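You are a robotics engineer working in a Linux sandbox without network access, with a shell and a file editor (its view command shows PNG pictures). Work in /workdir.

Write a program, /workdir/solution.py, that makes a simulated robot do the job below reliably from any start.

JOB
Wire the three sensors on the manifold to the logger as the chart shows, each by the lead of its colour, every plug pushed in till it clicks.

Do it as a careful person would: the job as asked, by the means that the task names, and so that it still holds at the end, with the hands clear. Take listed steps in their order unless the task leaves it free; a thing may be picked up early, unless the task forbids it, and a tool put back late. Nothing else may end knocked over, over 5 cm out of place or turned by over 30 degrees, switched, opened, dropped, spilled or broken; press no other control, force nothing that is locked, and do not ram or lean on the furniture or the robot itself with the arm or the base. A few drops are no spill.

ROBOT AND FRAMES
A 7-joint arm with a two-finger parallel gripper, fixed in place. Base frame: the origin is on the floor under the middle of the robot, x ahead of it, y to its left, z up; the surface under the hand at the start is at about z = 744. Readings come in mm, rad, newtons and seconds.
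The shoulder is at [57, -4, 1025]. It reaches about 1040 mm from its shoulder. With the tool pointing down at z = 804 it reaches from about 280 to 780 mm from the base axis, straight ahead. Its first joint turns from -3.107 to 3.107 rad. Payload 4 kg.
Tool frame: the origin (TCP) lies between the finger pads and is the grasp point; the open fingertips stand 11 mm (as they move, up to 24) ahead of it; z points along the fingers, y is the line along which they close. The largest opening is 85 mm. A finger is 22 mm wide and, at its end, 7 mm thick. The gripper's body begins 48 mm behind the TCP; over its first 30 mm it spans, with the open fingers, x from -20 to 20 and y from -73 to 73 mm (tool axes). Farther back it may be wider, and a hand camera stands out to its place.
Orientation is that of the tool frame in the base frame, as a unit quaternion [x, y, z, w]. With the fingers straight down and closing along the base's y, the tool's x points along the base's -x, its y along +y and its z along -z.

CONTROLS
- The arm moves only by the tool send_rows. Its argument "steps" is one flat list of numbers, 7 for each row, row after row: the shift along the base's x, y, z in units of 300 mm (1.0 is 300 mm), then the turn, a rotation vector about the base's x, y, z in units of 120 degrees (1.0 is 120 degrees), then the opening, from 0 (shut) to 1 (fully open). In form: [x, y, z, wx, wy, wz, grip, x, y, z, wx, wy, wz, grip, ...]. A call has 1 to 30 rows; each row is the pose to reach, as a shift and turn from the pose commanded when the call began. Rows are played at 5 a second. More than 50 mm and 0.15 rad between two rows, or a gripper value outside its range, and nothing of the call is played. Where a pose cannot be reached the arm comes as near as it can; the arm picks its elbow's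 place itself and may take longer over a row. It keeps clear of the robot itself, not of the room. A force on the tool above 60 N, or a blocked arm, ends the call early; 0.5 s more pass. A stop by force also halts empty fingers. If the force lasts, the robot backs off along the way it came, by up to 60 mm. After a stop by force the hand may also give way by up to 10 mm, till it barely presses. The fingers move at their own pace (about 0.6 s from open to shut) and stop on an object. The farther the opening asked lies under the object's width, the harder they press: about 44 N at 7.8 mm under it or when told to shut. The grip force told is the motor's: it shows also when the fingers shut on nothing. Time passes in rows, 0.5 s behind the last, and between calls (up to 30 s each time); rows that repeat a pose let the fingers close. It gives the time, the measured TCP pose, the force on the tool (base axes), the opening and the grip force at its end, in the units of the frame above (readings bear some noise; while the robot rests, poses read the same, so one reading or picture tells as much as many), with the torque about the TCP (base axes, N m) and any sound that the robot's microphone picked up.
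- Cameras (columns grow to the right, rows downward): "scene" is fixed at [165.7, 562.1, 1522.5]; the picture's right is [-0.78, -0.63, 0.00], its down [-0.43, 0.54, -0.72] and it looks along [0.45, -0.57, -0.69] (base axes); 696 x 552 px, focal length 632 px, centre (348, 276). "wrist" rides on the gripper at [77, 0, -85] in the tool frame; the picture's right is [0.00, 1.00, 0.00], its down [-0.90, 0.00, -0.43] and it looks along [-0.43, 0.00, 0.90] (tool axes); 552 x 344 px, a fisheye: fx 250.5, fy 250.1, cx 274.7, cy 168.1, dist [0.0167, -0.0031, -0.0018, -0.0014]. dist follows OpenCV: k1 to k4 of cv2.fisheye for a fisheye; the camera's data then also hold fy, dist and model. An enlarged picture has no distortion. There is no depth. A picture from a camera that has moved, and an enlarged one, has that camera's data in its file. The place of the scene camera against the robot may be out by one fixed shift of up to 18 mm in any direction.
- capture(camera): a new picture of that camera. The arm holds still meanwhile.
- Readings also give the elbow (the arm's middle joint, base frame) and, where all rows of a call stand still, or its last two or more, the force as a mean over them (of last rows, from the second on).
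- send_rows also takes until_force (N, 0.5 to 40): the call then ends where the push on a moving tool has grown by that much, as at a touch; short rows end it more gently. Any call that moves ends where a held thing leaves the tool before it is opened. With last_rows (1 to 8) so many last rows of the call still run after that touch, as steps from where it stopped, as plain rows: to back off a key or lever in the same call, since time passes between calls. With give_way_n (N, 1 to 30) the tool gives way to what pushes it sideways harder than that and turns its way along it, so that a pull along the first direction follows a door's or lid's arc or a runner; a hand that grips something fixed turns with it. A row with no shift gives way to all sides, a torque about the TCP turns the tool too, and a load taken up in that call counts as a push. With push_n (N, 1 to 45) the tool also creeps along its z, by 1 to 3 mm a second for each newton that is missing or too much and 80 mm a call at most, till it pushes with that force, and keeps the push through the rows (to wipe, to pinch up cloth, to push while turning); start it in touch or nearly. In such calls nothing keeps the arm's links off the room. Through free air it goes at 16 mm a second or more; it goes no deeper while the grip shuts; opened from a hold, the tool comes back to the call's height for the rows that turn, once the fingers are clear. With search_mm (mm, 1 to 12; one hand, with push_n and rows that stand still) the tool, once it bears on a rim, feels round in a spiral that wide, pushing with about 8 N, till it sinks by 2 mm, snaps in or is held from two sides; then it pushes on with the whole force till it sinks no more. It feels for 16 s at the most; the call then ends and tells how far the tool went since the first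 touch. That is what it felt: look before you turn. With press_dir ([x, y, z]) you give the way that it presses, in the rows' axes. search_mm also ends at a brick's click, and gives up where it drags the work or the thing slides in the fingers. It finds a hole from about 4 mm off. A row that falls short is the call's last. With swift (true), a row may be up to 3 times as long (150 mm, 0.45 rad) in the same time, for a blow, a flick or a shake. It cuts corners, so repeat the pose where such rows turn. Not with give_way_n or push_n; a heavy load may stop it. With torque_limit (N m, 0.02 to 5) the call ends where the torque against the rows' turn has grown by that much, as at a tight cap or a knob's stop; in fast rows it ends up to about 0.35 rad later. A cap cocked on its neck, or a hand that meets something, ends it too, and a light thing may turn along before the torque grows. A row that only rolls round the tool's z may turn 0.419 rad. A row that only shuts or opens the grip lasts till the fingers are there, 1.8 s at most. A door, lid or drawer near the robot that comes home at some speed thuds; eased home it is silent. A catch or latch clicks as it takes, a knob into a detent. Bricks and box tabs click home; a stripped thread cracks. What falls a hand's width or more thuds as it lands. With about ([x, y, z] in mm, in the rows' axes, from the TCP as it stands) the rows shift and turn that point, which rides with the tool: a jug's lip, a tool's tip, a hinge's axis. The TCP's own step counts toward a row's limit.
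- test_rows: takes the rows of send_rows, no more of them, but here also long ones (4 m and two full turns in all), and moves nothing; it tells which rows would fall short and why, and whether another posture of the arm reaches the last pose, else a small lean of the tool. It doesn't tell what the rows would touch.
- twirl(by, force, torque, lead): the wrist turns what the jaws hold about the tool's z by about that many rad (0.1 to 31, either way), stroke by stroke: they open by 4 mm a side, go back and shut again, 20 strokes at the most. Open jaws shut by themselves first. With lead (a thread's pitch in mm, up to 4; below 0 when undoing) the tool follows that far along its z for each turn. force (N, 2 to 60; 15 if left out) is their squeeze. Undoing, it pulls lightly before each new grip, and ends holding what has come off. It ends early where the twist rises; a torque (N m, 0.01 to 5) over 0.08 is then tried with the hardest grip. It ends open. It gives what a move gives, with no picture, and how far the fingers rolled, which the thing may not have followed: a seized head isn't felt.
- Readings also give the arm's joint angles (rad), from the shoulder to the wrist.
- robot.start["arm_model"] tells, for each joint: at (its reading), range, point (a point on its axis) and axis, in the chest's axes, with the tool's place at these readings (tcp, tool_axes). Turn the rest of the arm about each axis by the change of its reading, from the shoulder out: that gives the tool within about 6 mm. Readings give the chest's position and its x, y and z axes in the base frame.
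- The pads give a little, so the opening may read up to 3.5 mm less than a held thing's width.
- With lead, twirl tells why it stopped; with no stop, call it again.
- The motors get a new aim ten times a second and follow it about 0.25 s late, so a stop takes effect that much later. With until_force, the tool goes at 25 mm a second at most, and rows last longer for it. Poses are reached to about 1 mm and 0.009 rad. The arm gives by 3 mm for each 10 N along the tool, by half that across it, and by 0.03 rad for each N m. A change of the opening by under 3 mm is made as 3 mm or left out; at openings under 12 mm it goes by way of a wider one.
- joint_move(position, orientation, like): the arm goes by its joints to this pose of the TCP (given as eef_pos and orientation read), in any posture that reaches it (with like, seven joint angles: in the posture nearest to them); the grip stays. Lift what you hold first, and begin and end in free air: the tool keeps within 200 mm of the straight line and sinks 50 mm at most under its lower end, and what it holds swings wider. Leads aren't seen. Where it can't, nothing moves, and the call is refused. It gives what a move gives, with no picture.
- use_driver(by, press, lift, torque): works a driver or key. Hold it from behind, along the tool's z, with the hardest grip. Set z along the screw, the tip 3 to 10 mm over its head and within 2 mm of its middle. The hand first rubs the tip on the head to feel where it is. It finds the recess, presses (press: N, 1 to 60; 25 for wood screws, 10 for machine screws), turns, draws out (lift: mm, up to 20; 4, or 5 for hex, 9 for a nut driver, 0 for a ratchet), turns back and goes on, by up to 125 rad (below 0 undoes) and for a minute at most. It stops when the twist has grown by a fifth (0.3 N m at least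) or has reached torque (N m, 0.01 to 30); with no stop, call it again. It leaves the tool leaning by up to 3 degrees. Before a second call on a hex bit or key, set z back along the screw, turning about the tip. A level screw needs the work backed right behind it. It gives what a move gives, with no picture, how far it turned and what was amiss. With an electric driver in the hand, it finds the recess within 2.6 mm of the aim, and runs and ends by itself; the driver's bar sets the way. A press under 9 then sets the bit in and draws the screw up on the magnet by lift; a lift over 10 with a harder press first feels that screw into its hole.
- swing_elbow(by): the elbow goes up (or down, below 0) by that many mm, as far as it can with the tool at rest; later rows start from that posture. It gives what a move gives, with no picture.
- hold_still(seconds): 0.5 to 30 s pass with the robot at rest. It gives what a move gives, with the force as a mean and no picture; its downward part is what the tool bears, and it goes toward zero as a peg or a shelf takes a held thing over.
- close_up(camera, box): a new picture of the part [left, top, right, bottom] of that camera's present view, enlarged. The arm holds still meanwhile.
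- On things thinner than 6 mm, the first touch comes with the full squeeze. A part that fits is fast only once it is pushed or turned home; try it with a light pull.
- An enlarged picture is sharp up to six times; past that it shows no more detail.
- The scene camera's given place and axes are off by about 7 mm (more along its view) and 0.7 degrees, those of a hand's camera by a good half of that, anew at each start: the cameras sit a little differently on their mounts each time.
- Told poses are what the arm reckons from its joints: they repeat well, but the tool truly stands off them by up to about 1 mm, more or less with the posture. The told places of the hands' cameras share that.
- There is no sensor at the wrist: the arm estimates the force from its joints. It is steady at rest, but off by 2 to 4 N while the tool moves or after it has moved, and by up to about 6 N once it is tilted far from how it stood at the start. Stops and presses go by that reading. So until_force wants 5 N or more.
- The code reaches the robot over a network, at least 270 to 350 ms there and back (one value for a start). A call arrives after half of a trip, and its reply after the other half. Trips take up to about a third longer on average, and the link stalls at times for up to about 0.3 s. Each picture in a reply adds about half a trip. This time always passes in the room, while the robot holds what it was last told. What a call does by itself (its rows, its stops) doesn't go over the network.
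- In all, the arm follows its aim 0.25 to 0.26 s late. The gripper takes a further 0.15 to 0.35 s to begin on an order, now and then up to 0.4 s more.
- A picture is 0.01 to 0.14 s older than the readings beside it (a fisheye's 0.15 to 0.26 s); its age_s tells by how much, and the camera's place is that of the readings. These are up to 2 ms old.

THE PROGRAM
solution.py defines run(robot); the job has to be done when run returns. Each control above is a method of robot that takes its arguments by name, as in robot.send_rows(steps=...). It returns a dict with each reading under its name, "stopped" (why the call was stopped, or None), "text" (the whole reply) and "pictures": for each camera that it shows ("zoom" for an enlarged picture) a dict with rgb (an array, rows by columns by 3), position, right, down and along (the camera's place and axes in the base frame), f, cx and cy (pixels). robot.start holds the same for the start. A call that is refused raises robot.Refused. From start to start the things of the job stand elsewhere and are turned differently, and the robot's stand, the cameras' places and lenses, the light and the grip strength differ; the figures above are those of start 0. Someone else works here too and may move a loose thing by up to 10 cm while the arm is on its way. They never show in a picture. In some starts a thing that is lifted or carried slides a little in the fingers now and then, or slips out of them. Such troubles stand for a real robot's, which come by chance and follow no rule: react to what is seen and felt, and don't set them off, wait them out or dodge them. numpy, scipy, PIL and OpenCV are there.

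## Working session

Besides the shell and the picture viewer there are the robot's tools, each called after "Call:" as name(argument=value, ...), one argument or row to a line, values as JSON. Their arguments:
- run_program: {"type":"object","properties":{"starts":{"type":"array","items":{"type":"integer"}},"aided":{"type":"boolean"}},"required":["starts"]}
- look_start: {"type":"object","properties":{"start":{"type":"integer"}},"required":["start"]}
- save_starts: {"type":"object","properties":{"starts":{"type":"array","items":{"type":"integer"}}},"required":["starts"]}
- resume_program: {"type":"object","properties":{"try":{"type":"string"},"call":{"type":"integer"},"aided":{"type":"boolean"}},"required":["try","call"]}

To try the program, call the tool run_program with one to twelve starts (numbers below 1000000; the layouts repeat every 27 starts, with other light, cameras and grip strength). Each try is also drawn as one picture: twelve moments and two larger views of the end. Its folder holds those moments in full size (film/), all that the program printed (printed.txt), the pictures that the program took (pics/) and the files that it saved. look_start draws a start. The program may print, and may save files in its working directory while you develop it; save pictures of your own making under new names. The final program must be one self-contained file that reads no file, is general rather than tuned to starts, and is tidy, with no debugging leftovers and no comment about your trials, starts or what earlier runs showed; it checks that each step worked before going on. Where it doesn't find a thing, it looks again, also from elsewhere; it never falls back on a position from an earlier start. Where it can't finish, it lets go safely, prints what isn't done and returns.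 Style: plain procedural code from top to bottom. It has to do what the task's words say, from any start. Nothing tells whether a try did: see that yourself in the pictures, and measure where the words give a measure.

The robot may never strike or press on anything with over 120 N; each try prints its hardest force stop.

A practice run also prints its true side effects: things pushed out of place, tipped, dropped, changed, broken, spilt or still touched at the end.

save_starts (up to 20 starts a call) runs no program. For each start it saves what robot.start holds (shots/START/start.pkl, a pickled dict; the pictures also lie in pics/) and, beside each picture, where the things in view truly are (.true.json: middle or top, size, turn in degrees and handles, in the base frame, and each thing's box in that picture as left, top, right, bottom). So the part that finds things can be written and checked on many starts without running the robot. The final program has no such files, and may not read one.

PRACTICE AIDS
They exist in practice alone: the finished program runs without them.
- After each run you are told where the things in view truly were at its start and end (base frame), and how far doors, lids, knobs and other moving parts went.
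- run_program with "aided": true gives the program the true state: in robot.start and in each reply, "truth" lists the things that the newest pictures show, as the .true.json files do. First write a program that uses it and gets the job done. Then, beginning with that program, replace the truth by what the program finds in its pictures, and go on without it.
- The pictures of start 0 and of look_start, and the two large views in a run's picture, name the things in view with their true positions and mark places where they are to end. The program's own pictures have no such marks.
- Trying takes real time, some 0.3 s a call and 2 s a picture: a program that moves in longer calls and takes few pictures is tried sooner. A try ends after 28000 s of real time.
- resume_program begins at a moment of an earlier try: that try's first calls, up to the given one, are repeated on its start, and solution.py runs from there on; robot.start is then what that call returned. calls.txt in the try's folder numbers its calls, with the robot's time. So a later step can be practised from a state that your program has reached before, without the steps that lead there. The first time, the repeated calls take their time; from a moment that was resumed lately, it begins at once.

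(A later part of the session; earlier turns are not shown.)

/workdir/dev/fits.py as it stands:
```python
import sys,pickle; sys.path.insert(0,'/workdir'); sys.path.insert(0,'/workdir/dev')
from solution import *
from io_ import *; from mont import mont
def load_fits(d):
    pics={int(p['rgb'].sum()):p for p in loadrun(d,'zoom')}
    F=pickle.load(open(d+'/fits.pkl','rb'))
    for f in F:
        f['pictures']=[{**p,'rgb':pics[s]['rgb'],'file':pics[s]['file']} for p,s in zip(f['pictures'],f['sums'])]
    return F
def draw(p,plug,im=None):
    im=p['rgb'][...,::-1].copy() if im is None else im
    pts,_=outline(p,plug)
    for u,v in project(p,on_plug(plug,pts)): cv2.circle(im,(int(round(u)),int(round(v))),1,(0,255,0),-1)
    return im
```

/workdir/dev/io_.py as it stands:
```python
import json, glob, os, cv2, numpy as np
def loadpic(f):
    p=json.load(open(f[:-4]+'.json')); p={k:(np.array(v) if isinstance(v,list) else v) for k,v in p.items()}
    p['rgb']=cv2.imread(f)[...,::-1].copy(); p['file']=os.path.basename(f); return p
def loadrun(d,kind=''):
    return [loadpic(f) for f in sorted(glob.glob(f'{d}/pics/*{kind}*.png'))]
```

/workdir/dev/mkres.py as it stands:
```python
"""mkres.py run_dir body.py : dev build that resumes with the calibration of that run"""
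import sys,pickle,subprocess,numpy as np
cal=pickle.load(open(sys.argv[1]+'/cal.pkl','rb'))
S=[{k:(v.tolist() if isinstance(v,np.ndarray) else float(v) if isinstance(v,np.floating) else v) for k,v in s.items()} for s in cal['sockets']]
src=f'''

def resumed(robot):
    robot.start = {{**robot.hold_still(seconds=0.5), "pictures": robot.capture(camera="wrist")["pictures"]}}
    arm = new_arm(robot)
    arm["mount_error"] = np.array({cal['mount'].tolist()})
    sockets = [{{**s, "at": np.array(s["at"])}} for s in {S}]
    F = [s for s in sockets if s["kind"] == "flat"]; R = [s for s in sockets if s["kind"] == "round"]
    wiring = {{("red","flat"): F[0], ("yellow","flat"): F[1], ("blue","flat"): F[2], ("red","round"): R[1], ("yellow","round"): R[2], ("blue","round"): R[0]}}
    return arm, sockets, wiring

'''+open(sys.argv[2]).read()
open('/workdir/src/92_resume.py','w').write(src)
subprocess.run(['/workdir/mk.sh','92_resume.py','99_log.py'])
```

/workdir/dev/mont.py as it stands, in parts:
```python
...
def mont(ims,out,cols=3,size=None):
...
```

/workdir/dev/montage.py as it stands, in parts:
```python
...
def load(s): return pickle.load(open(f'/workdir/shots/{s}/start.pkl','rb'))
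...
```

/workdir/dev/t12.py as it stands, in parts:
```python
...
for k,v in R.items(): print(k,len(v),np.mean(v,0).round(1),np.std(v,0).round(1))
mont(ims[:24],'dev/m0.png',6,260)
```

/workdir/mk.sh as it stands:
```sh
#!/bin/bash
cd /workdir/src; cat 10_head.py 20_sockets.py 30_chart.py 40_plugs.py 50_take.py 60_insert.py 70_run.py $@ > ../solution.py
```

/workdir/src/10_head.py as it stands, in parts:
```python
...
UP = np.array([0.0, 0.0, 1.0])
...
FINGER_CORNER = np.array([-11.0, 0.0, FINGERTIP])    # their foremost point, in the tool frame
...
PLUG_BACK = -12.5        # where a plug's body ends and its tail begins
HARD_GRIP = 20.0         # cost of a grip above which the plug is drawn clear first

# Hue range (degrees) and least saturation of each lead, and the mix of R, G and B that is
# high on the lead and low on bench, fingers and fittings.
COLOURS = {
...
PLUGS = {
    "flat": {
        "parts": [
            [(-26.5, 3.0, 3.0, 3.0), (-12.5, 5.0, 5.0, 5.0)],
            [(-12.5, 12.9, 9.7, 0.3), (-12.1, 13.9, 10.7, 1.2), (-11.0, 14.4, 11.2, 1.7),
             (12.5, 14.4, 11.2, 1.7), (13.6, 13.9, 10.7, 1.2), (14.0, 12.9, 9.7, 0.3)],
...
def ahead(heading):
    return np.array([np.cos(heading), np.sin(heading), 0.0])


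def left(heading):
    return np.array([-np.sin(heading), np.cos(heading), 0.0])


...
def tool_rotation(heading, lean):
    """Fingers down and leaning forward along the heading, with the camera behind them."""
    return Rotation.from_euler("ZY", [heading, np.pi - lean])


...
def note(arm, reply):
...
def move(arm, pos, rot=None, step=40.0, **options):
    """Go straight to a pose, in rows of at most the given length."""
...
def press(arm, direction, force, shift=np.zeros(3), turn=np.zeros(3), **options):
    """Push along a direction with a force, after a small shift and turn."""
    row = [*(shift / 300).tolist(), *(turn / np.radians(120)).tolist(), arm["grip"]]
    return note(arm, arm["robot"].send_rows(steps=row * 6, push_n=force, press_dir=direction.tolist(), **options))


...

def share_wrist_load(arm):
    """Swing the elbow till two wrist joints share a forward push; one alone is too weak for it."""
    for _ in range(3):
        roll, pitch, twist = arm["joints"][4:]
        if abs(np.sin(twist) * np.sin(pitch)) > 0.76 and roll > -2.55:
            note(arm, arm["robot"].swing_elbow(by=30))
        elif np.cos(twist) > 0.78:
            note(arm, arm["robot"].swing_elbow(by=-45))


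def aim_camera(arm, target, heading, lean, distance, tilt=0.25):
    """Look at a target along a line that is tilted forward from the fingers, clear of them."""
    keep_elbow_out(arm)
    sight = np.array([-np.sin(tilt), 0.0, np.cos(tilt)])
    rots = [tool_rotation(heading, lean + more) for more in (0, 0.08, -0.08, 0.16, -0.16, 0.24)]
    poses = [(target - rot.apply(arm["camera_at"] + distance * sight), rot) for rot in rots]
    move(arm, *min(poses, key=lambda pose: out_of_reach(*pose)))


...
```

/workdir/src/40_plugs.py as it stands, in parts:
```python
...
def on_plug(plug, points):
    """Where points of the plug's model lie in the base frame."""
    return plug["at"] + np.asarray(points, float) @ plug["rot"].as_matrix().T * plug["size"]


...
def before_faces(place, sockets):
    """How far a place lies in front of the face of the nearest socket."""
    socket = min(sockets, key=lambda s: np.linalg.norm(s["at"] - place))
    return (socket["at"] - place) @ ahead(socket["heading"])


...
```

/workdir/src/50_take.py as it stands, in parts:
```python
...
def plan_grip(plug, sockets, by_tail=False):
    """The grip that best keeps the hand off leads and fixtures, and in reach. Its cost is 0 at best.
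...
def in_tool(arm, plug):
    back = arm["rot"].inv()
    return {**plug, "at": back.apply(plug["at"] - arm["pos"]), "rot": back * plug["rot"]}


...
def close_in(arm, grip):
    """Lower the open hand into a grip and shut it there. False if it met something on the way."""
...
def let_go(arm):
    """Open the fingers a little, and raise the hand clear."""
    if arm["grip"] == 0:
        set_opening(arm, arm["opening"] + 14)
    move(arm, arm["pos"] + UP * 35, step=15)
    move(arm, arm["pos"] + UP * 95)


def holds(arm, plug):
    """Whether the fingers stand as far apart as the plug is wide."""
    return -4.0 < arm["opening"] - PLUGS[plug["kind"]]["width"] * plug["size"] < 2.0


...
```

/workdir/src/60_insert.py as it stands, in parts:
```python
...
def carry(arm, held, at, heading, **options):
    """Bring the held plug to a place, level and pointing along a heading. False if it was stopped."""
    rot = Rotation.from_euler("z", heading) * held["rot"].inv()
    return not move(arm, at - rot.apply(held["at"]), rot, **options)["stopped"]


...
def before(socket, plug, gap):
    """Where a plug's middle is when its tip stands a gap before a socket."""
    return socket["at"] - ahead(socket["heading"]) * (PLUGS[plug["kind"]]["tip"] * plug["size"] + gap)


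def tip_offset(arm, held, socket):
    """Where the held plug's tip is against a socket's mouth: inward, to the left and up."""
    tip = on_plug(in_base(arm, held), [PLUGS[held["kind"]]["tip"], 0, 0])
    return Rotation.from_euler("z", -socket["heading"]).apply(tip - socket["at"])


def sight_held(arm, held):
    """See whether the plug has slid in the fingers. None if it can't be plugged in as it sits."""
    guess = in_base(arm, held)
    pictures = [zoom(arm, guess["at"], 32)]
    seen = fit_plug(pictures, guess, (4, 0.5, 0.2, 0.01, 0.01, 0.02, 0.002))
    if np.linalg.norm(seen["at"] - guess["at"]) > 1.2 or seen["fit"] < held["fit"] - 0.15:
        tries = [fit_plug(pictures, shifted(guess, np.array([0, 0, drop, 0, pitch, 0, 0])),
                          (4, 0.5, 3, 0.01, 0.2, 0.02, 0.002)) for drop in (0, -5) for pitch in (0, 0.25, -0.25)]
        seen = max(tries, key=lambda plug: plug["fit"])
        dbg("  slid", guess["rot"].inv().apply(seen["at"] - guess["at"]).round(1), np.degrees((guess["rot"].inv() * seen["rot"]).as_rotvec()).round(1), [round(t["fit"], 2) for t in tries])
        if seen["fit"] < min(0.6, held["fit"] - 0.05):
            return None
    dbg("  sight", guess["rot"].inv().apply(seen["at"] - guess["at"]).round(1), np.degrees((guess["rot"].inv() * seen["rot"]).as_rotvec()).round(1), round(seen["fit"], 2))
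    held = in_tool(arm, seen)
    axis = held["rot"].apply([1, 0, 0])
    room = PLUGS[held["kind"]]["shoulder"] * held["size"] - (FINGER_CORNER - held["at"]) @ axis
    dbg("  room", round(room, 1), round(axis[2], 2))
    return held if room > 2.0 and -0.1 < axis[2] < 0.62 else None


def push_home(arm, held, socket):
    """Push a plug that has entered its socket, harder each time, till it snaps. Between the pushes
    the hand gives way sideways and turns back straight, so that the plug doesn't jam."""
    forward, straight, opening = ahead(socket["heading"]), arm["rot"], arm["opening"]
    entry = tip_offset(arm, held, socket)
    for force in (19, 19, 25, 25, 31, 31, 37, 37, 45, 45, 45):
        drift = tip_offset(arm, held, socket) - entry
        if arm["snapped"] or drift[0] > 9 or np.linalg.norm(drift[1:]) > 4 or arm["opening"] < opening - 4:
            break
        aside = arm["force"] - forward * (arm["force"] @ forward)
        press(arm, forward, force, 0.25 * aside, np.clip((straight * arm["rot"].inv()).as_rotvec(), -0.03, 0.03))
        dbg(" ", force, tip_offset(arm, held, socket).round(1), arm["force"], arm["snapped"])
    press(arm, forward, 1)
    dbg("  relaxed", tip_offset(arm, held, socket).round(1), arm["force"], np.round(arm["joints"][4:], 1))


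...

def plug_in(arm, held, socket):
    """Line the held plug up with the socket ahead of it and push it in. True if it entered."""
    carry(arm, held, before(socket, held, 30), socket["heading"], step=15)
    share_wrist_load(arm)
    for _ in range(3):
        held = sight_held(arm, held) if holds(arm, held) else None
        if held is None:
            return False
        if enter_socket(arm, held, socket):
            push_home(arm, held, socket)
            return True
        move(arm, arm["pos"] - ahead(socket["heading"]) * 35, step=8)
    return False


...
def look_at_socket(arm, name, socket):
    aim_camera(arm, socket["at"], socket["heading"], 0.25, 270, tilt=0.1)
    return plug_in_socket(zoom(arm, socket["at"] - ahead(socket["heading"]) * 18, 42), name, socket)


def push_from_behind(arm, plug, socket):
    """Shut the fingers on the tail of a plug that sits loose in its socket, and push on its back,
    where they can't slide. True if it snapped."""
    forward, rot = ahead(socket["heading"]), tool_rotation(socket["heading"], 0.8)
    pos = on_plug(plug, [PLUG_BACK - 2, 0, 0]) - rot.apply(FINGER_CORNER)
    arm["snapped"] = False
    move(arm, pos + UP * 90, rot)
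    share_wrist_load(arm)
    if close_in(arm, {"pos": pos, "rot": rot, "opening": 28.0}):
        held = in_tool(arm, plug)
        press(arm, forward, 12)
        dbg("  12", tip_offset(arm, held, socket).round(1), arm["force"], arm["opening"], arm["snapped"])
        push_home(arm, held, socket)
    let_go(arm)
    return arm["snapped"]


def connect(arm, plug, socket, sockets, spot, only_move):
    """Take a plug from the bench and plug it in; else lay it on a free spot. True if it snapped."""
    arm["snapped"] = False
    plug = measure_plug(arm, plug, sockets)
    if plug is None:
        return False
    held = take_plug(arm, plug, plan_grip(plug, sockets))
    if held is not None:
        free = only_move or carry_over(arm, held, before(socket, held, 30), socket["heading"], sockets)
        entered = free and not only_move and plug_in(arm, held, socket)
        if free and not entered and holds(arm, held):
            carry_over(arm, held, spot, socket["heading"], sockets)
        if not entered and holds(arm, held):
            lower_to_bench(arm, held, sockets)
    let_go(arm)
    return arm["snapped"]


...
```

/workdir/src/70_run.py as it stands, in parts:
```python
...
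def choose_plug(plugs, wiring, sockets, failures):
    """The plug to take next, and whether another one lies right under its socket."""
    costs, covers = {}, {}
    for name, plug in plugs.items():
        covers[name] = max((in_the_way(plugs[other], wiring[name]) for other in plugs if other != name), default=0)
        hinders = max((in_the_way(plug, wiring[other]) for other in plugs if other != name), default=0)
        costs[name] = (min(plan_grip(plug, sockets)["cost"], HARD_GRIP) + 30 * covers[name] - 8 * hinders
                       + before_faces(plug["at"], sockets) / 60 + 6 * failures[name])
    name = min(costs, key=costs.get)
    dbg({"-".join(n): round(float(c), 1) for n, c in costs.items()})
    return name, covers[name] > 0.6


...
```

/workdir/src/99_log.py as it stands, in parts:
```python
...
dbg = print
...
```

```bash
cd /workdir; cat > dev/det2.py <<'E'
import sys,re,pickle,numpy as np
d,c,k=sys.argv[1:4]
h=pickle.load(open(d+'/cal.pkl','rb'))['sockets'][0]['heading']; on=False
for l in open(d+'/out.txt'):
    t=re.sub(' +',' ',l.strip())
    if l.startswith("('"): on=re.match(rf"\('{c}\w*', '{k}",l)
    if l.startswith('{'): on=False
    if not on or t.startswith(('above','down','check','!!','grip')): continue
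    m=re.match(r'(\d\d|relaxed) \[([^]]*)\] \[([^]]*)\](.*)',t)
    if m:
        f=[float(x) for x in m[3].replace(',',' ').split()]
        t=f"{m[1]} [{m[2]}] F {f[0]*np.cos(h)+f[1]*np.sin(h):.0f} {-f[0]*np.sin(h)+f[1]*np.cos(h):.1f} {f[2]}{m[4].replace('False','')}"
    print(t[:100])
E
python dev/det2.py runs/023_start111 y f;python dev/det2.py runs/023_start111 r f; python dev/det2.py runs/023_start122 y r; python dev/det2.py runs/023_start122 b r
```

```text
('yellow', 'flat') [172. 561. 750.] False 0
both [171.1 561.2 750.1] [23.1 2.4 0.6] 1.029 0.82
shut 30.4 30.9
held [ 0.8 0.5 -0.8] [ 0.1 -0.1 -0.2] 1.023 0.87
sight [ 0.2 -0.1 0.1] [-0. -0.1 -0.1] 0.96
room 5.8 0.43
near [-4.2 0.1 0.1]
touch [ 3.5 0.6 -0.4]
12 [ 3.9 0.2 -0.5] F -12 -4.4 3.2 
search [ 7.6 0.4 -0.8]
19 [ 7.7 0.4 -0.9] F -19 -5.9 5.7 
19 [ 7.9 0.5 -0.8] F -20 -3.6 4.9 
25 [ 8.1 0.4 -0.7] F -25 -4.2 3.5 
25 [ 8.1 0.5 -0.8] F -26 -2.6 2.1 
31 [ 8.2 0.5 -0.9] F -30 -2.9 2.8 
31 [ 8.3 0.5 -1. ] F -31 -2.5 2.5 
37 [ 9.2 0.5 -0.9] F -37 -3.3 3.4 
37 [ 9.3 0.6 -1. ] F -37 -2.2 3.3 
45 [ 9.6 0.1 -2. ] F -40 -5.3 8.1 
45 [14.7 0.4 -3. ] F -4 -2.0 1.5 True
relaxed [14.7 0.4 -2.9] F -1 -1.9 3.0 [-1.9 -0.8 -1.4]
('red', 'flat') [-25. 667. 750.] False 0
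both [-25.6 666.9 749. ] [86.5 1.5 0. ] 1.046 0.94
shut 30.1 31.4
held [-1. -0.1 1. ] [-0.1 -0. -0. ] 1.014 0.91
sight [-0. 0.1 -0.1] [-0. 0.1 0.2] 0.96
room 3.0 0.44
near [-4.4 -0.2 -0.6]
touch [0.9 0.4 0.2]
12 [1.1 0.4 0.2] F -12 -6.0 3.9 
search [ 5.6 0.3 -0.2]
19 [ 5.7 0.3 -0.2] F -18 -6.6 5.8 
19 [ 5.8 0.4 -0.3] F -20 -4.8 3.8 
25 [ 6. 0.3 -0.1] F -26 -6.5 4.3 
25 [ 6.1 0.3 -0.2] F -27 -5.3 3.3 
31 [ 6.2 0.4 -0.2] F -31 -5.8 4.6 
31 [ 6.1 -0.1 0.1] F -31 -3.2 1.8 
37 [6.7 0. 0. ] F -37 -3.9 3.2 
37 [ 6.9 0.3 -0.3] F -37 -2.1 2.5 
45 [ 7.5 -0. -0.9] F -41 -6.2 6.3 
45 [12.3 -0.1 -2. ] F -3 -2.1 2.9 True
relaxed [12.3 -0.1 -1.9] F -0 -2.5 4.2 [-2.2 -0.9 -1.3]
('yellow', 'round') [487. 9. 746.] False 0
both [488.6 9.2 745.7] [-15. -2.6 -0.4] 1.067 0.79
shut 18.8 19.2
held [-0. -0. 0.] [ 0. -0.1 0. ] 1.077 0.58
slid [-1.1 0.3 -1.5] [ 0. 1.8 -0.1] [np.float64(0.58), np.float64(0.57), np.float64(0.58), np.float6
sight [-1.1 0.3 -1.5] [ 0. 1.8 -0.1] 0.58
room 8.7 0.28
near [-3.6 -0.1 -0.5]
touch [ 0.1 0.5 -0.6]
12 [ 5.2 0. -1.6] F -11 -0.4 1.5 
19 [ 5.9 0.4 -2. ] F -16 -0.2 3.2 
19 [ 5.9 0.4 -1.6] F -19 0.2 2.7 
25 [ 6. 0.3 -1.7] F -25 0.5 4.1 
25 [ 6.1 0.4 -1.7] F -24 0.5 2.5 
31 [ 7.8 0.2 -0.4] F -32 0.7 5.4 
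31 [8. 0.3 0.3] F -31 0.8 2.6 
37 [14.3 0.4 4.5] F -30 0.4 7.4 
relaxed [14.1 0.4 6.3] F -1 0.8 0.0 [-1.6 -1.1 -0.9]
12 [ 9. 0.2 -0.1] F -11 -1.3 4.7 8.4 
19 [ 9.1 0.3 -0.3] F -19 -1.5 5.7 
19 [ 9.1 0.2 -0. ] F -19 -0.9 3.7 
25 [ 9.2 0.1 -0.4] F -25 -1.7 4.4 
25 [9.2 0.1 0.1] F -25 -1.5 2.2 
31 [ 9.6 0.7 -0.3] F -31 -1.0 1.8 
31 [9.6 0.6 0.2] F -31 -0.5 2.3 
37 [ 9.8 0.2 -0.1] F -37 0.2 2.9 
37 [9.8 0.3 0.2] F -37 -0.5 4.3 
45 [10.1 -0. 0.2] F -45 0.1 10.3 
45 [10.3 -0.6 -0.2] F -44 1.6 9.5 
45 [10.4 -0.3 0.4] F -45 1.4 9.9 
relaxed [14. 0.3 13.4] F -2 0.6 -4.5 [-0.5 -1. -1.9]
('blue', 'round') [475. 65. 746.] False 0
both [475.1 65. 747.8] [-42.9 1.1 0.1] 1.071 0.86
shut 18.8 19.3
held [-1.5 0.1 -0.1] [-0. 0.2 -0.5] 1.054 0.69
sight [-0.6 -0.4 -0.1] [-0. 0.2 -0.2] 0.67
room 7.4 0.25
near [-5.1 0.2 -0.4]
touch [-4.5 -0.4 0.1]
12 [-4.6 0.2 -1.3] F -12 -1.9 4.5 
search [ 2.5 -0.5 1.7]
sight [-0.2 0.8 0. ] [ 0. -0.2 0.2] 0.66
room 7.2 0.25
near [-4.7 -0.2 -0.6]
touch [-4.4 -0.1 -0.4]
12 [-4.3 0.1 -1.8] F -12 0.2 2.1 
search [2.8 0.6 4.1]
slid [ 2.9 0.3 -4.3] [-0. -3.1 -0.1] [np.float64(0.69), np.float64(0.69), np.float64(0.7), np.float6
sight [ 2.9 0.3 -4.3] [-0. -3.1 -0.1] 0.71
room 9.9 0.2
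near [-4. -0.2 0.2]
touch [1. 1. 0.6]
12 [1.4 0.9 0.6] F -11 0.0 3.3 
search [6.2 0.9 1.8]
19 [6.3 0.8 1.5] F -19 2.7 -1.1 
19 [6.3 0.8 1.6] F -19 2.8 -0.8 
25 [6.4 0.8 1.5] F -25 0.7 2.6 
25 [6.7 0.8 1.5] F -25 1.0 0.7 
31 [6.9 0.9 0.9] F -31 0.1 1.0 
31 [8.2 1. 1.2] F -32 -0.9 0.9 
37 [15.3 1. -1. ] F -33 -0.5 -0.5 True
relaxed [15.6 1. -0. ] F -3 1.8 -9.4 [-2.1 -0.9 -0.9]
Done: all six plugs snapped in and sit as the chart shows.
```

```bash
cd /workdir; for s in 111 122 108; do grep "search_mm" runs/023_start$s/log.txt | awk '{print $2, $7,$8,$9}' | while read t x; do echo -n "$s: $(grep " $t s" runs/023_start$s/calls.txt | cut -d' ' -f1,2) $x; "; done; echo; done
cat > dev/b1.py <<'E'
def run(robot):
    arm, sockets, wiring = resumed(robot)
    arm["grip"] = 0.0
    name = min(wiring, key=lambda n: np.linalg.norm(wiring[n]["at"] - arm["pos"])); socket = wiring[name]; socket["size"] = (arm["opening"] + 0.5) / PLUGS[name[1]]["width"]
    h = socket["heading"]
    press(arm, ahead(h), 1)
    let_go(arm)
    plug = look_at_socket(arm, name, socket)
    forward, rot = ahead(h), tool_rotation(h, 0.8)
    pos = on_plug(plug, [PLUG_BACK - 2, 0, 0]) - rot.apply(FINGER_CORNER)
    move(arm, pos + UP * 90, rot)
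    share_wrist_load(arm)
    close_in(arm, {"pos": pos, "rot": rot, "opening": 28.0})
    p0 = arm["pos"]; straight = arm["rot"]
    back = Rotation.from_euler("z", -h)
    r = note(arm, robot.hold_still(seconds=0.5)); print(back.apply(arm["force"]).round(1), r["moment"], back.apply(arm["pos"] - pos).round(1), arm["opening"], arm["joints"][4:])
    for force in (10, 16, 20, 23, 26, 29, 32, 35, 37, 39, 41, 43, 45, 45, 0, 0, 0):
        aside = (p0 - arm["pos"]) - forward * ((p0 - arm["pos"]) @ forward)
        turn = np.clip((straight * arm["rot"].inv()).as_rotvec(), -0.03, 0.03)
        if force: r = press(arm, forward, force, aside, turn)
        else: r = move(arm, arm["pos"] + forward * 0.8 + aside)
        print(force, back.apply(arm["pos"] - p0).round(1), back.apply(arm["force"]).round(1), np.degrees(back.apply((arm["rot"] * straight.inv()).as_rotvec())).round(1), r.get("heard") or "", r["stopped"] or "")
        if arm["snapped"]: break
    print("end")
E
python dev/mkres.py runs/023_start111 dev/b1.py
```

```text
111: 169 256.6 [172.8, 606.2, 799.0]; 111: 209 340.6 [88.5, 673.9, 797.6]; 111: 249 426.5 [513.2, 344.1, 800.5]; 
122: 81 123.9 [622.3, 378.5, 795.5]; 122: 148 246.1 [622.0, 18.8, 798.0]; 122: 266 469.2 [618.8, 92.1, 799.7]; 122: 274 488.1 [619.2, 92.9, 801.8]; 122: 282 517.0 [621.4, 93.7, 805.1]; 
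108: 81 127.9 [632.2, -153.3, 804.4]; 108: 111 189.4 [676.2, 381.0, 803.4]; 108: 147 269.6 [642.4, -15.4, 802.9]; 108: 177 332.5 [667.0, 274.2, 803.6]; 
```

Call:
resume_program(
  try="023_start111",
  call=169,
)

```text
start 111: the program ran to its end; ended at 299 s after 24 calls; force stops 0; side effects: rig yellow sensor is still touched; picture: runs/024_start111/film.png
truly, at the start (base frame, mm): red calibration lead middle [180.0, 413.0, 742.0]; red sensor plug middle [-26.0, 666.0, 750.0], turned -3.0 degrees; red logger plug middle [486.0, 363.0, 747.0], turned -35.0 degrees; yellow calibration lead middle [208.0, 372.0, 743.0]; yellow sensor plug middle [171.0, 561.0, 750.0], turned -67.0 degrees; yellow logger plug middle [401.0, 313.0, 748.0], turned -20.0 degrees; blue calibration lead middle [315.0, 397.0, 742.0]; blue sensor plug middle [272.0, 529.0, 750.0], turned -16.0 degrees; blue logger plug middle [412.0, 420.0, 747.0], turned -6.0 degrees
truly, at the end (base frame, mm): red calibration lead middle [173.0, 414.0, 745.0]; red sensor plug middle [-26.0, 666.0, 750.0], turned -3.0 degrees; red logger plug middle [465.0, 395.0, 779.0], turned -38.0 degrees; yellow calibration lead middle [209.0, 377.0, 750.0]; yellow sensor plug middle [182.0, 618.0, 780.0], turned -38.0 degrees; yellow logger plug middle [387.0, 298.0, 747.0], turned -28.0 degrees; blue calibration lead middle [285.0, 432.0, 763.0]; blue sensor plug middle [268.0, 551.0, 780.0], turned -38.0 degrees; blue logger plug middle [410.0, 439.0, 780.0], turned -38.0 degrees
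end
```

```bash
cd /workdir; cat runs/024_start111/out.txt
```

```text
  check ('yellow', 'flat') [-5.7  0.2  0.2] 0.95
  grip {'opening': 28.0}
  down [ 0.7 -0.5 -0.1]
[-1.1 -4.3  1.6] [0.37, 0.26, 0.49] [ 0.1 -0.9  0.1] 10.5 [-1.08, -0.991, -2.494]
10 [ 0.   0.1 -0.2] [-8.5 -6.5  2.6] [-0.1  0.3  0.1]  
16 [ 0.4  0.5 -1.2] [-15.3  -7.4   3. ] [-0.   0.3  0.1]  
20 [ 0.5  0.4 -1.4] [-19.3  -7.1   2.6] [-0.1  0.6  0.3]  
23 [ 1.5  0.9 -1.6] [-22.5  -6.    0.8] [ 0.2 -0.   0.1]  
26 [ 1.6  1.  -1.4] [-26.4  -5.4   0.4] [ 0.   0.6 -0.1]  
29 [ 1.6  0.9 -1.4] [-28.2  -4.8  -2.1] [0.  0.4 0.1]  
32 [ 1.7  0.8 -1.4] [-31.6  -5.1  -2.3] [-0.1 -0.   0.1]  
35 [ 1.7  0.9 -0.8] [-34.4  -4.6  -2.9] [-0.1  0.4  0.2]  
37 [ 1.7  0.8 -0.9] [-37.3  -5.7  -1.9] [0.3 0.1 0.4]  
39 [ 1.8  1.1 -0.9] [-38.3  -6.9  -2.4] [-0.4  0.3 -0. ]  
41 [ 5.7  0.8 -2.5] [-36.1  -5.8  -5.3] [0.4 0.3 0. ] snap 
end
```

```bash
cd /workdir; cat dev/kin.py | head -40; grep -B12 -m1 "^send_rows.*push_n': 12.*op 8.4" runs/023_start122/log.txt | tail -9 | cut -c1-170
```

```text
import numpy as np, pickle
from base import *
from scipy.optimize import least_squares
def fk(m,q):
    R=np.eye(3); t=np.zeros(3); pts=[]
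    for a,p,ax,qi in zip(m['at'],m['point'],m['axis'],q):
        p=np.array(p); Ri=Rot.from_rotvec(unit(ax)*(qi-a)).as_matrix(); pts.append(R@p+t)
        t=t+R@(p-Ri@p); R=R@Ri
    return R@np.array(m['tcp'])+t, R@np.array(m['tool_axes']).T, np.array(pts)
if __name__=='__main__':
    for s in range(0,27):
        d=pickle.load(open(f'/workdir/shots/{s}/start.pkl','rb')); print(s,np.round(d['joint angles'],2),np.round(d['elbow']),d['chest position'])
    m=d['arm_model']; p,R,pts=fk(m,np.zeros(7)); print(p.round(),R.round(2),pts.round())
    for q0 in ([0,0.5,0,1.5,0,1.1,1.57],[0,0.5,0,1.5,0,1.1,-1.57]):
        p,R,pts=fk(m,q0); print(p.round(),R.round(2).tolist())
send_rows 314.7 {} [628.5, -55.0, 934.2] F [0.1, -0.2, -0.5] op 31.2 q [-0.8, 1.1, -1.5, 1.6, -1.9, -1.3, -0.8] sw -0.87 el 1238 []
send_rows 316.1 {} [654.0, -56.2, 970.7] F [1.2, -0.1, -0.1] op 31.2 q [-0.7, 1.0, -1.5, 1.3, -2.0, -1.4, -0.6] sw -0.86 el 1244 []
send_rows 318.9 {} [591.2, -55.5, 878.5] F [1.8, -0.3, 1.6] op 31.2 q [-1.0, 1.1, -1.4, 2.3, -0.9, -1.0, -1.6] sw -0.88 el 1217 []
swing_elbow 320.3 {} [591.3, -55.6, 878.7] F [1.5, -0.6, 1.5] op 31.2 q [-1.0, 1.0, -1.3, 2.3, -0.9, -0.9, -1.7] sw -0.82 el 1249 []
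swing_elbow 321.6 {} [591.2, -55.5, 878.5] F [2.4, -0.2, 2.1] op 31.2 q [-1.0, 0.9, -1.2, 2.3, -0.8, -0.8, -1.8] sw -0.76 el 1276 []
send_rows 323.4 {} [591.2, -54.8, 828.7] F [1.4, -1.0, 2.0] op 28.3 q [-0.9, 1.1, -1.1, 2.3, -0.7, -0.9, -1.9] sw -0.81 el 1222 []
send_rows 326.3 {'until_force': 7} [591.0, -55.6, 789.0] F [0.8, -1.3, 2.1] op 28.1 q [-0.9, 1.2, -1.1, 2.3, -0.6, -1.0, -1.9] sw -0.82 el 1180 []
send_rows 327.7 {} [590.5, -55.6, 789.0] F [-0.7, -0.9, 2.0] op 8.4 q [-0.9, 1.2, -1.1, 2.3, -0.6, -1.0, -1.9] sw -0.82 el 1180 []
send_rows 329.8 {'push_n': 12} [590.6, -55.5, 789.0] F [-11.2, -1.3, 4.7] op 8.4 q [-0.9, 1.2, -1.1, 2.3, -0.6, -1.0, -1.9] sw -0.82 el 1183 []
```

```bash
cd /workdir; ./mk.sh; cat > dev/show.py <<'E'
import sys; sys.path.insert(0,'/workdir/dev')
from fits import *
ims=[]
for arg in sys.argv[1:]:
    d,c,k=arg.split(':')
    for f in load_fits('runs/'+d):
        if f['out']['colour'][0]==c and f['out']['kind'][0]==k:
            im=draw(f['pictures'][-1],f['out']); cv2.putText(im,f"{f['who']} {f['out']['fit']:.2f} {f['pictures'][-1]['file'][:3]}",(5,25),0,0.9,(0,255,0),2); ims.append(im)
mont(ims,'dev/m0.png',5,300)
E
python dev/show.py 023_start122:y:r 023_start122:b:r
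```

```text
(no output)
```

View /workdir/dev/m0.png

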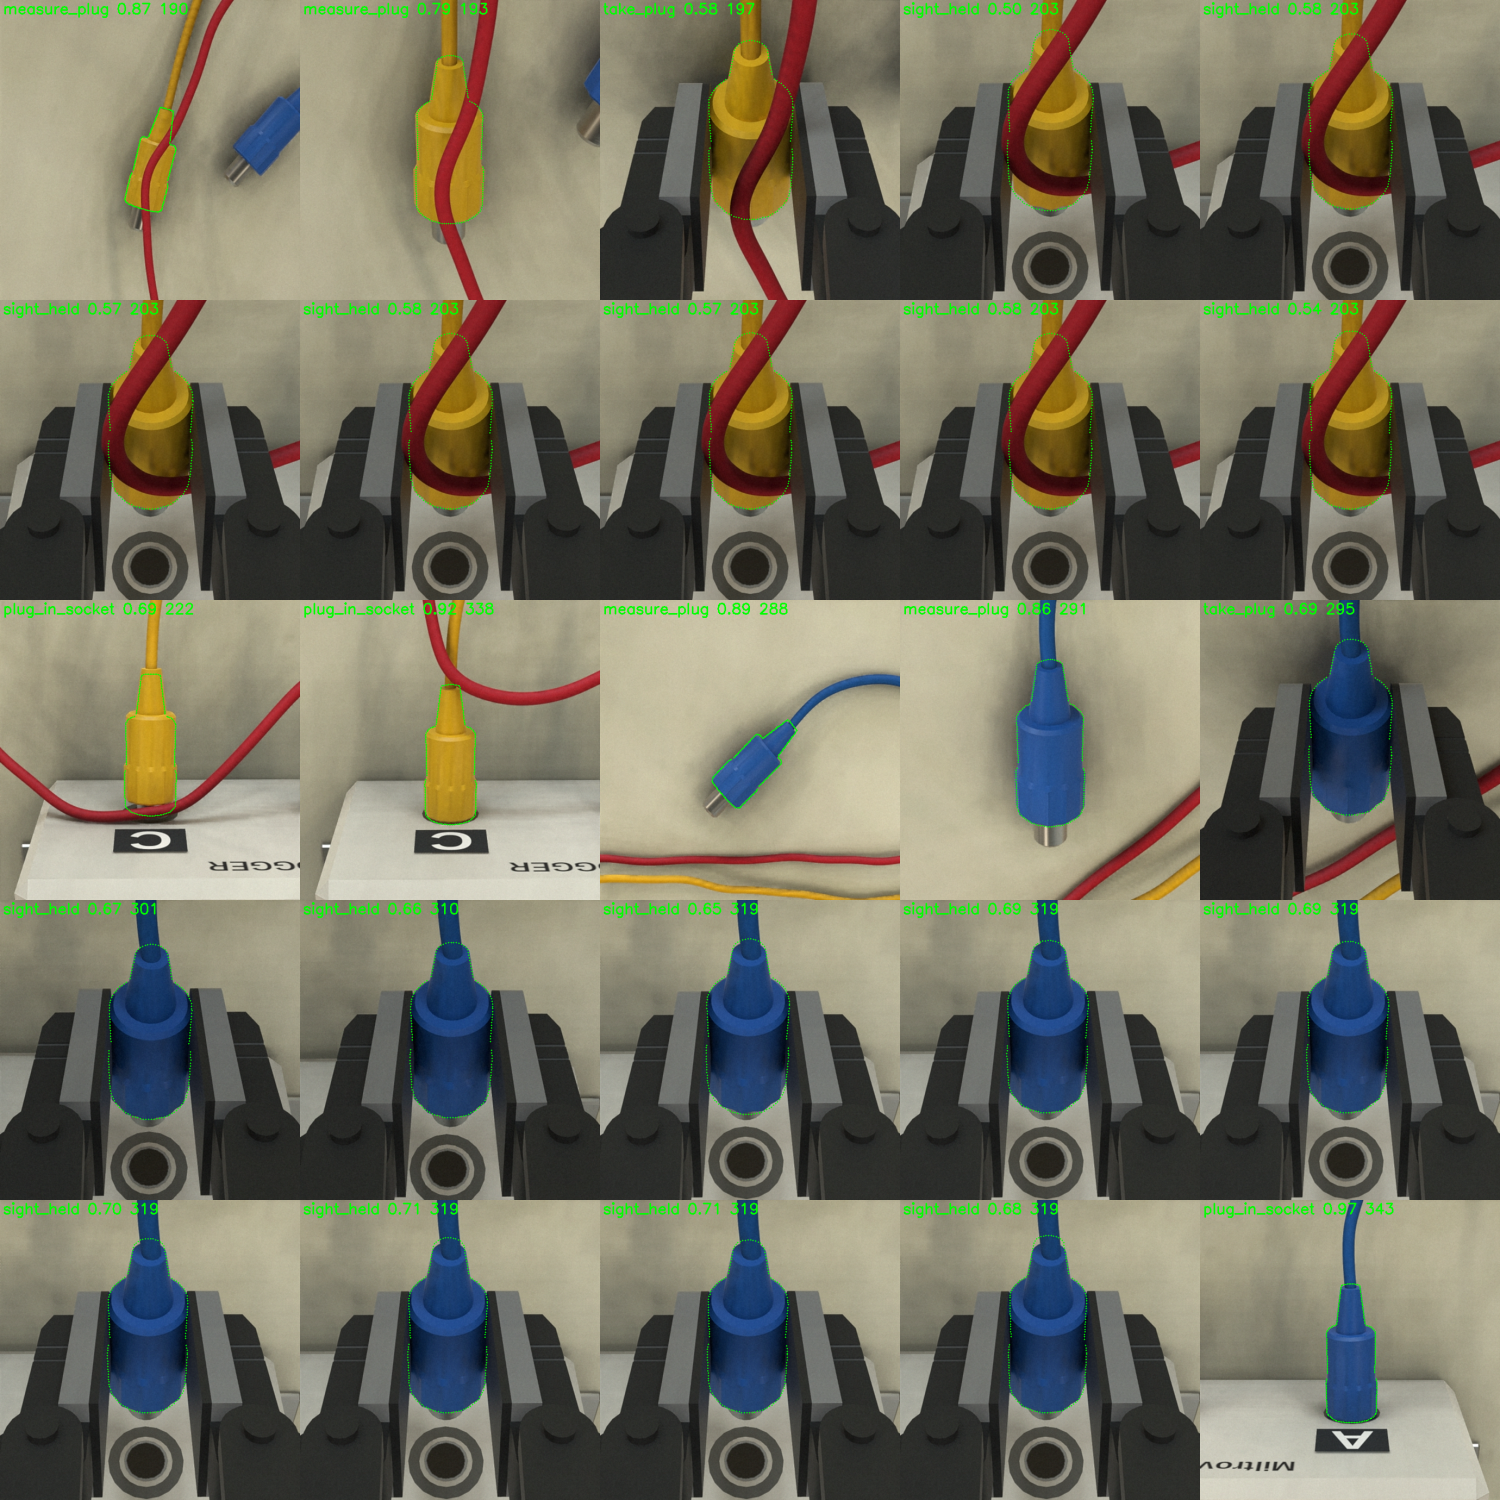

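```bash
cd /workdir; cat > dev/t13.py <<'E'
import sys,re,pickle,numpy as np,os
def vec(t): return [float(x) for x in re.search(r'\[([^]]*)\]',t)[1].split()]
A=[]
for d in sys.argv[1:]:
    if not os.path.exists(d+'/cal.pkl'): continue
    S=pickle.load(open(d+'/cal.pkl','rb'))['sockets']; rows=[]; cur=None
    for l in open(d+'/out.txt'):
        t=l.strip()
        if l.startswith("('"): cur={'d':d[5:],'n':l[2],'k':re.match(r"\('(\w+)', '(\w+)'\)",l)[2]}; rows.append(cur)
        elif cur is None or 'end' in cur: continue
        elif t.startswith('both'): cur['size']=float(t.split()[-2]); cur['z']=vec(t)[2]; cur['ang']=vec(t[t.index(']')+1:])
        elif t.startswith('held'): cur['hs']=float(t.split()[-2]); cur['hx']=vec(t)[0]
        elif t.startswith('shut'): cur['w']=float(t.split()[1])
        elif t.startswith('12 '): cur.setdefault('first',vec(t)); cur['e']=vec(t)
        elif t.startswith('search'): cur['e']=vec(t); cur['s']=1
        elif t.startswith(('19 ','20 ','relaxed')) or (t.startswith('sight') and 'e' in cur): cur['end']=1
    rows=[r for r in rows if 'e' in r]
    for r in rows: r['b']=r['z']-r['size']*(9 if r['k']=='round' else 11.2)
    b=np.median([r['b'] for r in rows]); sz={k:np.median([r['size'] for r in rows if r['k']==k]) for k in ('flat','round')}
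    print(d[5:],' '.join(f"{r['k'][0]}{r['b']-b:+.1f}" for r in sorted(rows,key=lambda r:r['k'])),'sock',np.round([S[1]['at'][2]-b,S[4]['at'][2]-b],1),sz)
    for r in rows:
        if r['k']=='round': A.append([r['b']-b,r['first'][0],r['e'][0],r['e'][1],r['e'][2],r['hx'],100*(r['hs']-r['size']),r['ang'][0]-np.degrees(S[0]['heading']),r['ang'][1],r.get('s',0)])
A=np.array(A); np.set_printoptions(suppress=True,linewidth=150)
print('bench first ex ey ez heldx dsize yaw pitch s'); print(A.mean(0).round(1)); print(A.std(0).round(1)); print(np.corrcoef(A.T)[4].round(2))
print(A[A[:,-1]==1][:,:-1].round(1))
E
python dev/t13.py runs/023_*
```

```text
023_start108 f-0.4 f-0.2 f+0.2 r+0.8 r+1.8 r-1.3 sock [40.6 40.7] {'flat': np.float64(1.027), 'round': np.float64(1.008)}
023_start109 f-0.0 f+0.0 f-0.1 r+1.0 r-0.4 r+0.3 sock [42.4 44.4] {'flat': np.float64(1.097), 'round': np.float64(1.036)}
023_start110 f-0.5 f-0.1 f-0.6 r+0.2 r+0.1 r+0.8 sock [42.3 42.8] {'flat': np.float64(1.086), 'round': np.float64(1.051)}
023_start111 f+0.3 f+1.0 f-0.3 r+0.5 r-0.4 r-0.6 sock [41.7 41.9] {'flat': np.float64(1.041), 'round': np.float64(1.025)}
023_start115 f+0.1 f-0.6 f+0.4 r-1.3 r-0.1 r+0.9 sock [41.5 41. ] {'flat': np.float64(1.03), 'round': np.float64(1.022)}
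023_start120 f+0.2 f-0.2 f-0.3 r+0.8 r+1.1 r-0.2 sock [43.8 43.6] {'flat': np.float64(1.08), 'round': np.float64(1.082)}
023_start122 f+0.7 f+0.1 f-0.8 r-0.5 r-0.1 r+1.9 sock [43.5 40.7] {'flat': np.float64(1.02), 'round': np.float64(1.071)}
023_start127 f+0.4 f-0.2 f+0.0 r-0.4 r+0.7 r-0.0 sock [43.  42.6] {'flat': np.float64(1.053), 'round': np.float64(1.04)}
023_start13 f+0.0 f+0.0 f-0.1 r-0.0 r+0.1 r+0.2 sock [40.9 43.6] {'flat': np.float64(1.094), 'round': np.float64(1.018)}
023_start133 f-0.6 f+0.1 f-0.1 r+0.1 r-0.1 r+0.2 sock [41.1 40.6] {'flat': np.float64(1.021), 'round': np.float64(1.019)}
023_start134 f-0.2 f+0.0 f-0.3 r-0.0 r+0.9 r+0.4 sock [41.7 44.1] {'flat': np.float64(1.102), 'round': np.float64(1.027)}
023_start4 f-0.4 f-0.8 f-0.3 r+0.4 r+0.3 r+0.3 sock [40.9 43. ] {'flat': np.float64(1.075), 'round': np.float64(1.008)}
bench first ex ey ez heldx dsize yaw pitch s
[ 0.2  3.   5.5 -0.1  0.3 -0.3 -0.4 -0.9 -1.6  0.6]
[ 0.7  2.9  1.1  0.3  1.   0.6  0.6 22.4  1.4  0.5]
[ 0.54 -0.66 -0.45 -0.28  1.   -0.58 -0.56 -0.05  0.57  0.56]
[[  0.8  -0.4   5.2   0.1   1.2  -0.8  -0.2  42.5  -0.5]
 [  1.8   2.2   3.9  -0.   -0.1  -1.1  -1.9  50.3   2.5]
 [  1.    0.7   5.2  -0.1   0.6  -0.8  -0.6  -2.4  -1.9]
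 [  0.2   4.2   5.   -0.1   0.2  -1.   -0.8   7.5  -0.5]
 [  0.1   0.6   5.4  -0.2   0.1  -0.9  -0.7   3.4  -1.6]
 [  0.8   4.4   6.1  -0.9   0.7  -1.4  -0.8 -31.    0. ]
 [ -0.6   4.4   7.1  -0.4  -0.7   0.8   0.3   8.   -3.2]
 [ -0.1   1.3   5.9  -0.5  -0.3  -0.2  -0.3 -17.1  -2.4]
 [  0.9  -1.8   3.4  -0.3   1.3  -1.   -0.8 -53.3   1.4]
 [  0.8   0.9   6.1  -0.3   0.7  -0.1  -0.8  20.8   0. ]
 [  1.1  -0.5   4.9  -0.1   2.9  -0.7  -0.7  30.    0.5]
 [ -0.5   2.4   7.7  -0.   -0.2   0.1   0.5 -17.2  -2.8]
 [  1.9  -4.6   2.5  -0.5   1.7  -1.5  -1.7 -43.    1.1]
 [ -0.   -0.1   4.8   0.1   1.   -0.4  -0.7  11.9  -1. ]
 [  0.2  -0.5   5.   -0.1   1.1  -0.6  -0.7  -1.9  -2.3]
 [  0.1   0.3   5.3  -0.6   3.1  -0.4  -0.6 -31.   -0.5]
 [ -0.1   4.4   6.4   0.4   0.8  -0.3  -0.8   6.4  -2.2]
 [  0.2   4.    6.2  -0.4   0.5  -0.4  -0.4   6.4  -2.4]
 [ -0.    2.6   6.   -0.   -0.4   0.6  -0.2 -20.6  -1.6]
 [  0.9   3.7   5.6  -0.    1.5  -0.5  -1.2  -0.1  -1.1]
 [  0.4   1.1   5.4   0.1  -0.1  -0.4   0.   -0.3  -2.8]
 [  0.4   0.7   5.3   0.3  -0.5   0.3  -0.6  -2.2  -1.8]
 [  0.3   0.2   4.6  -0.3   0.6   0.2  -0.6 -35.5  -1.4]]
```

```bash
cd /workdir; python - <<'E'
p='src/60_insert.py'; s=open(p).read()
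a=s.index('def push_home'); b=s.index('def plug_in(')
s=s[:a]+'''def push_straight(arm, forward, straight, force):
    """Push, while the hand gives way sideways and turns back straight so that the plug doesn't jam."""
    push = -arm["force"] @ forward
    relief = 0.25 * (arm["force"] + forward * push)
    if force <= HARDEST_PRESS:
        press(arm, forward, force, relief, np.clip((straight * arm["rot"].inv()).as_rotvec(), -0.03, 0.03))
    else:
        move(arm, arm["pos"] + relief + forward * min(1.2, 0.2 * (force - push)), straight)


def push_home(arm, held, socket, forces):
    """Push a plug that has entered its socket, harder each time, till it snaps. Then ease off."""
    forward, opening, entry = ahead(socket["heading"]), arm["opening"], tip_offset(arm, held, socket)
    straight = Rotation.from_euler("z", socket["heading"]) * held["rot"].inv()
    for force in forces:
        drift = tip_offset(arm, held, socket) - entry
        if arm["snapped"] or drift[0] > 7 or np.linalg.norm(drift[1:]) > 4 or arm["opening"] < opening - 4:
            break
        push_straight(arm, forward, straight, force)
        dbg(" ", force, tip_offset(arm, held, socket).round(1), arm["force"], arm["snapped"])
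    for force in (*np.arange(-arm["force"] @ forward - 13, 6, -13), 1):
        push_straight(arm, forward, straight, float(force))
    dbg("  relaxed", tip_offset(arm, held, socket).round(1), arm["force"], np.round(arm["joints"][4:], 1), arm["snapped"] and "+")


def enter_socket(arm, held, socket):
    """Bring the plug's tip against the socket and feel it in. True if it went in."""
    heading = socket["heading"]
    carry(arm, held, before(socket, held, 8), heading, step=10)
    carry(arm, held, before(socket, held, 5), heading)
    dbg("  near", tip_offset(arm, held, socket).round(1))
    carry(arm, held, before(socket, held, -4), heading, step=1.5, until_force=6)
    dbg("  touch", tip_offset(arm, held, socket).round(1))
    if not holds(arm, held):
        return False
    press(arm, ahead(heading), 12)
    dbg("  12", tip_offset(arm, held, socket).round(1), arm["force"], arm["snapped"])
    depth = tip_offset(arm, held, socket)[0]
    if not arm["snapped"] and depth < 4.5:
        press(arm, ahead(heading), 14, search_mm=5)
        dbg("  search", tip_offset(arm, held, socket).round(1))
    if arm["snapped"] or tip_offset(arm, held, socket)[0] > min(3.0, depth + 3.5):
        return True
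    press(arm, ahead(heading), 1)
    return False


'''+s[b:]
s=s.replace('''            push_home(arm, held, socket)
            return True''','''            push_home(arm, held, socket, PUSHES_BY_THE_SIDES)
            return True''')
a=s.index('def push_from_behind'); b=s.index('def connect')
s=s[:a]+'''def draw_out(arm, heading):
    """Pull lightly on the held tail, and lay the plug down if it comes. False if it is fast."""
    if move(arm, arm["pos"] - ahead(heading) * 15, step=2, until_force=10)["stopped"]:
        return False
    move(arm, arm["pos"] - ahead(heading) * 45, tool_rotation(heading, 0.4), step=10, until_force=15)
    move(arm, arm["pos"] - UP * 12, step=4, until_force=7)
    return True


def push_from_behind(arm, plug, socket):
    """Shut the fingers on the tail of a plug that sits loose in its socket, and push on its back,
    where they can't slide. True if it is home; else it is drawn out for a new start."""
    rot = tool_rotation(socket["heading"], 0.8)
    pos = on_plug(plug, [PLUG_BACK - 2.5, 0, 0]) - rot.apply(FINGER_CORNER)
    arm["snapped"] = home = False
    move(arm, pos + UP * 90, rot)
    if close_in(arm, {"pos": pos, "rot": rot, "opening": 28.0}):
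        held = in_tool(arm, {**plug, "rot": Rotation.from_euler("z", socket["heading"])})
        share_wrist_load(arm)
        push_home(arm, held, socket, PUSHES_FROM_BEHIND)
        home = arm["snapped"] or not draw_out(arm, socket["heading"])
    let_go(arm)
    return home


'''+s[b:]
open(p,'w').write(s)
p='src/10_head.py'; s=open(p).read()
s=s.replace('''
# Hue range''','''HARDEST_PRESS = 45.0     # that the arm holds by itself
PUSHES_BY_THE_SIDES = (19, 19, 25, 25, 31, 31, 36, 36)
PUSHES_FROM_BEHIND = (13, 22, 30, 30, 36, 36, 41, 41, 45, 45, 49, 52, 52)

# Hue range''')
a=s.index('def share_wrist_load'); b=s.index('def aim_camera')
s=s[:a]+'''def share_wrist_load(arm):
    """Swing the elbow till two wrist joints share a forward push; one alone is too weak for it."""
    for _ in range(4):
        roll, pitch, twist = arm["joints"][4:]
        on_roll, on_pitch = abs(np.sin(twist) * np.sin(pitch)), abs(np.cos(twist))
        if on_roll > max(0.66, on_pitch + 0.15) and roll > -2.55:
            note(arm, arm["robot"].swing_elbow(by=30))
        elif on_pitch > max(0.66, on_roll + 0.2):
            note(arm, arm["robot"].swing_elbow(by=-40))


'''+s[b:]
open(p,'w').write(s)
p='src/70_run.py'; s=open(p).read()
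s=s.replace('''    """The plug to take next, and whether another one lies right under its socket."""
    costs, covers = {}, {}
''','''    """The plug to take next, and whether another one lies right under its socket. Inner plugs
    go first, so that the cords of outer ones aren't drawn over them."""
    middle, costs, covers = np.mean([socket["at"] for socket in sockets], 0), {}, {}
''')
s=s.replace('''        costs[name] = (min(plan_grip(plug, sockets)["cost"], HARD_GRIP) + 30 * covers[name] - 8 * hinders
                       + before_faces(plug["at"], sockets) / 60 + 6 * failures[name])
''','''        outward = abs((plug["at"] - middle) @ left(sockets[0]["heading"]))
        costs[name] = (min(plan_grip(plug, sockets)["cost"], HARD_GRIP) + 30 * covers[name] - 8 * hinders
                       + before_faces(plug["at"], sockets) / 60 + outward / 30 + 6 * failures[name])
''')
open(p,'w').write(s)
E
sed -i 's/\[round(t\["fit"\], 2) for t in tries\]/round(seen["fit"], 2)/' src/60_insert.py
./mk.sh 99_log.py; python -c "import solution"; grep -B3 -A3 "511.3" runs/023_start134/log.txt | cut -c1-330
```

```text
send_rows 506.5 {} [551.8, -227.9, 790.7] F [-2.8, 0.9, -1.1] op 32.3 q [-1.1, 1.2, -1.2, 1.8, -1.7, -1.1, -0.8] sw -0.87 el 1197 []
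send_rows 508.1 {} [551.5, -224.0, 828.1] F [-2.8, 3.3, -4.3] op 32.3 q [-1.1, 1.1, -1.3, 1.7, -1.8, -1.1, -0.8] sw -0.86 el 1221 []
send_rows 509.8 {} [544.0, -216.0, 896.5] F [-7.3, 15.0, -43.7] op 33.3 q [-1.1, 1.0, -1.4, 1.6, -1.9, -1.3, -0.6] sw -0.84 el 1253 []
send_rows 511.3 {} [566.4, -221.5, 877.5] F [-2.0, 1.9, -9.9] op 32.3 q [-1.1, 1.2, -1.5, 1.5, -2.0, -1.4, -0.5] sw -0.92 el 1195 ['stops so far: 1', 'stopped in row 3: the arm was blocked; the commanded pose is now the measured one']
send_rows 513.7 {} [591.9, -166.5, 971.6] F [-1.1, 1.6, -2.6] op 32.3 q [-1.0, 1.0, -1.5, 1.5, -2.0, -1.4, -0.7] sw -0.83 el 1264 ['stops so far: 1']
send_rows 515.8 {} [604.3, -96.1, 962.6] F [-1.8, 1.5, -3.0] op 32.3 q [-0.9, 1.0, -1.5, 1.5, -2.0, -1.3, -0.8] sw -0.81 el 1272 ['stops so far: 1']
send_rows 518.6 {} [632.4, 75.3, 966.3] F [-1.1, 1.5, -1.6] op 32.3 q [-0.4, 0.9, -1.4, 1.4, -2.0, -1.4, -1.1] sw -0.80 el 1277 ['stops so far: 1']
```

```bash
cd /workdir; ./mk.sh; python dev/show.py 023_start134:y:r; ./mk.sh 99_log.py; ls runs/023_start134/film; grep -n " 50[0-9].. s" runs/023_start134/calls.txt | tr '\n' ' '
```

```text
00_0s.png
01_33s.png
02_51s.png
03_75s.png
04_99s.png
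05_144s.png
06_172s.png
07_226s.png
08_285s.png
09_373s.png
10_438s.png
11_527s.png
265:265 500.6 s send_rows 266:266 502.6 s send_rows 267:267 504.6 s send_rows 268:268 506.5 s send_rows 269:269 508.1 s send_rows 270:270 509.8 s send_rows 
```

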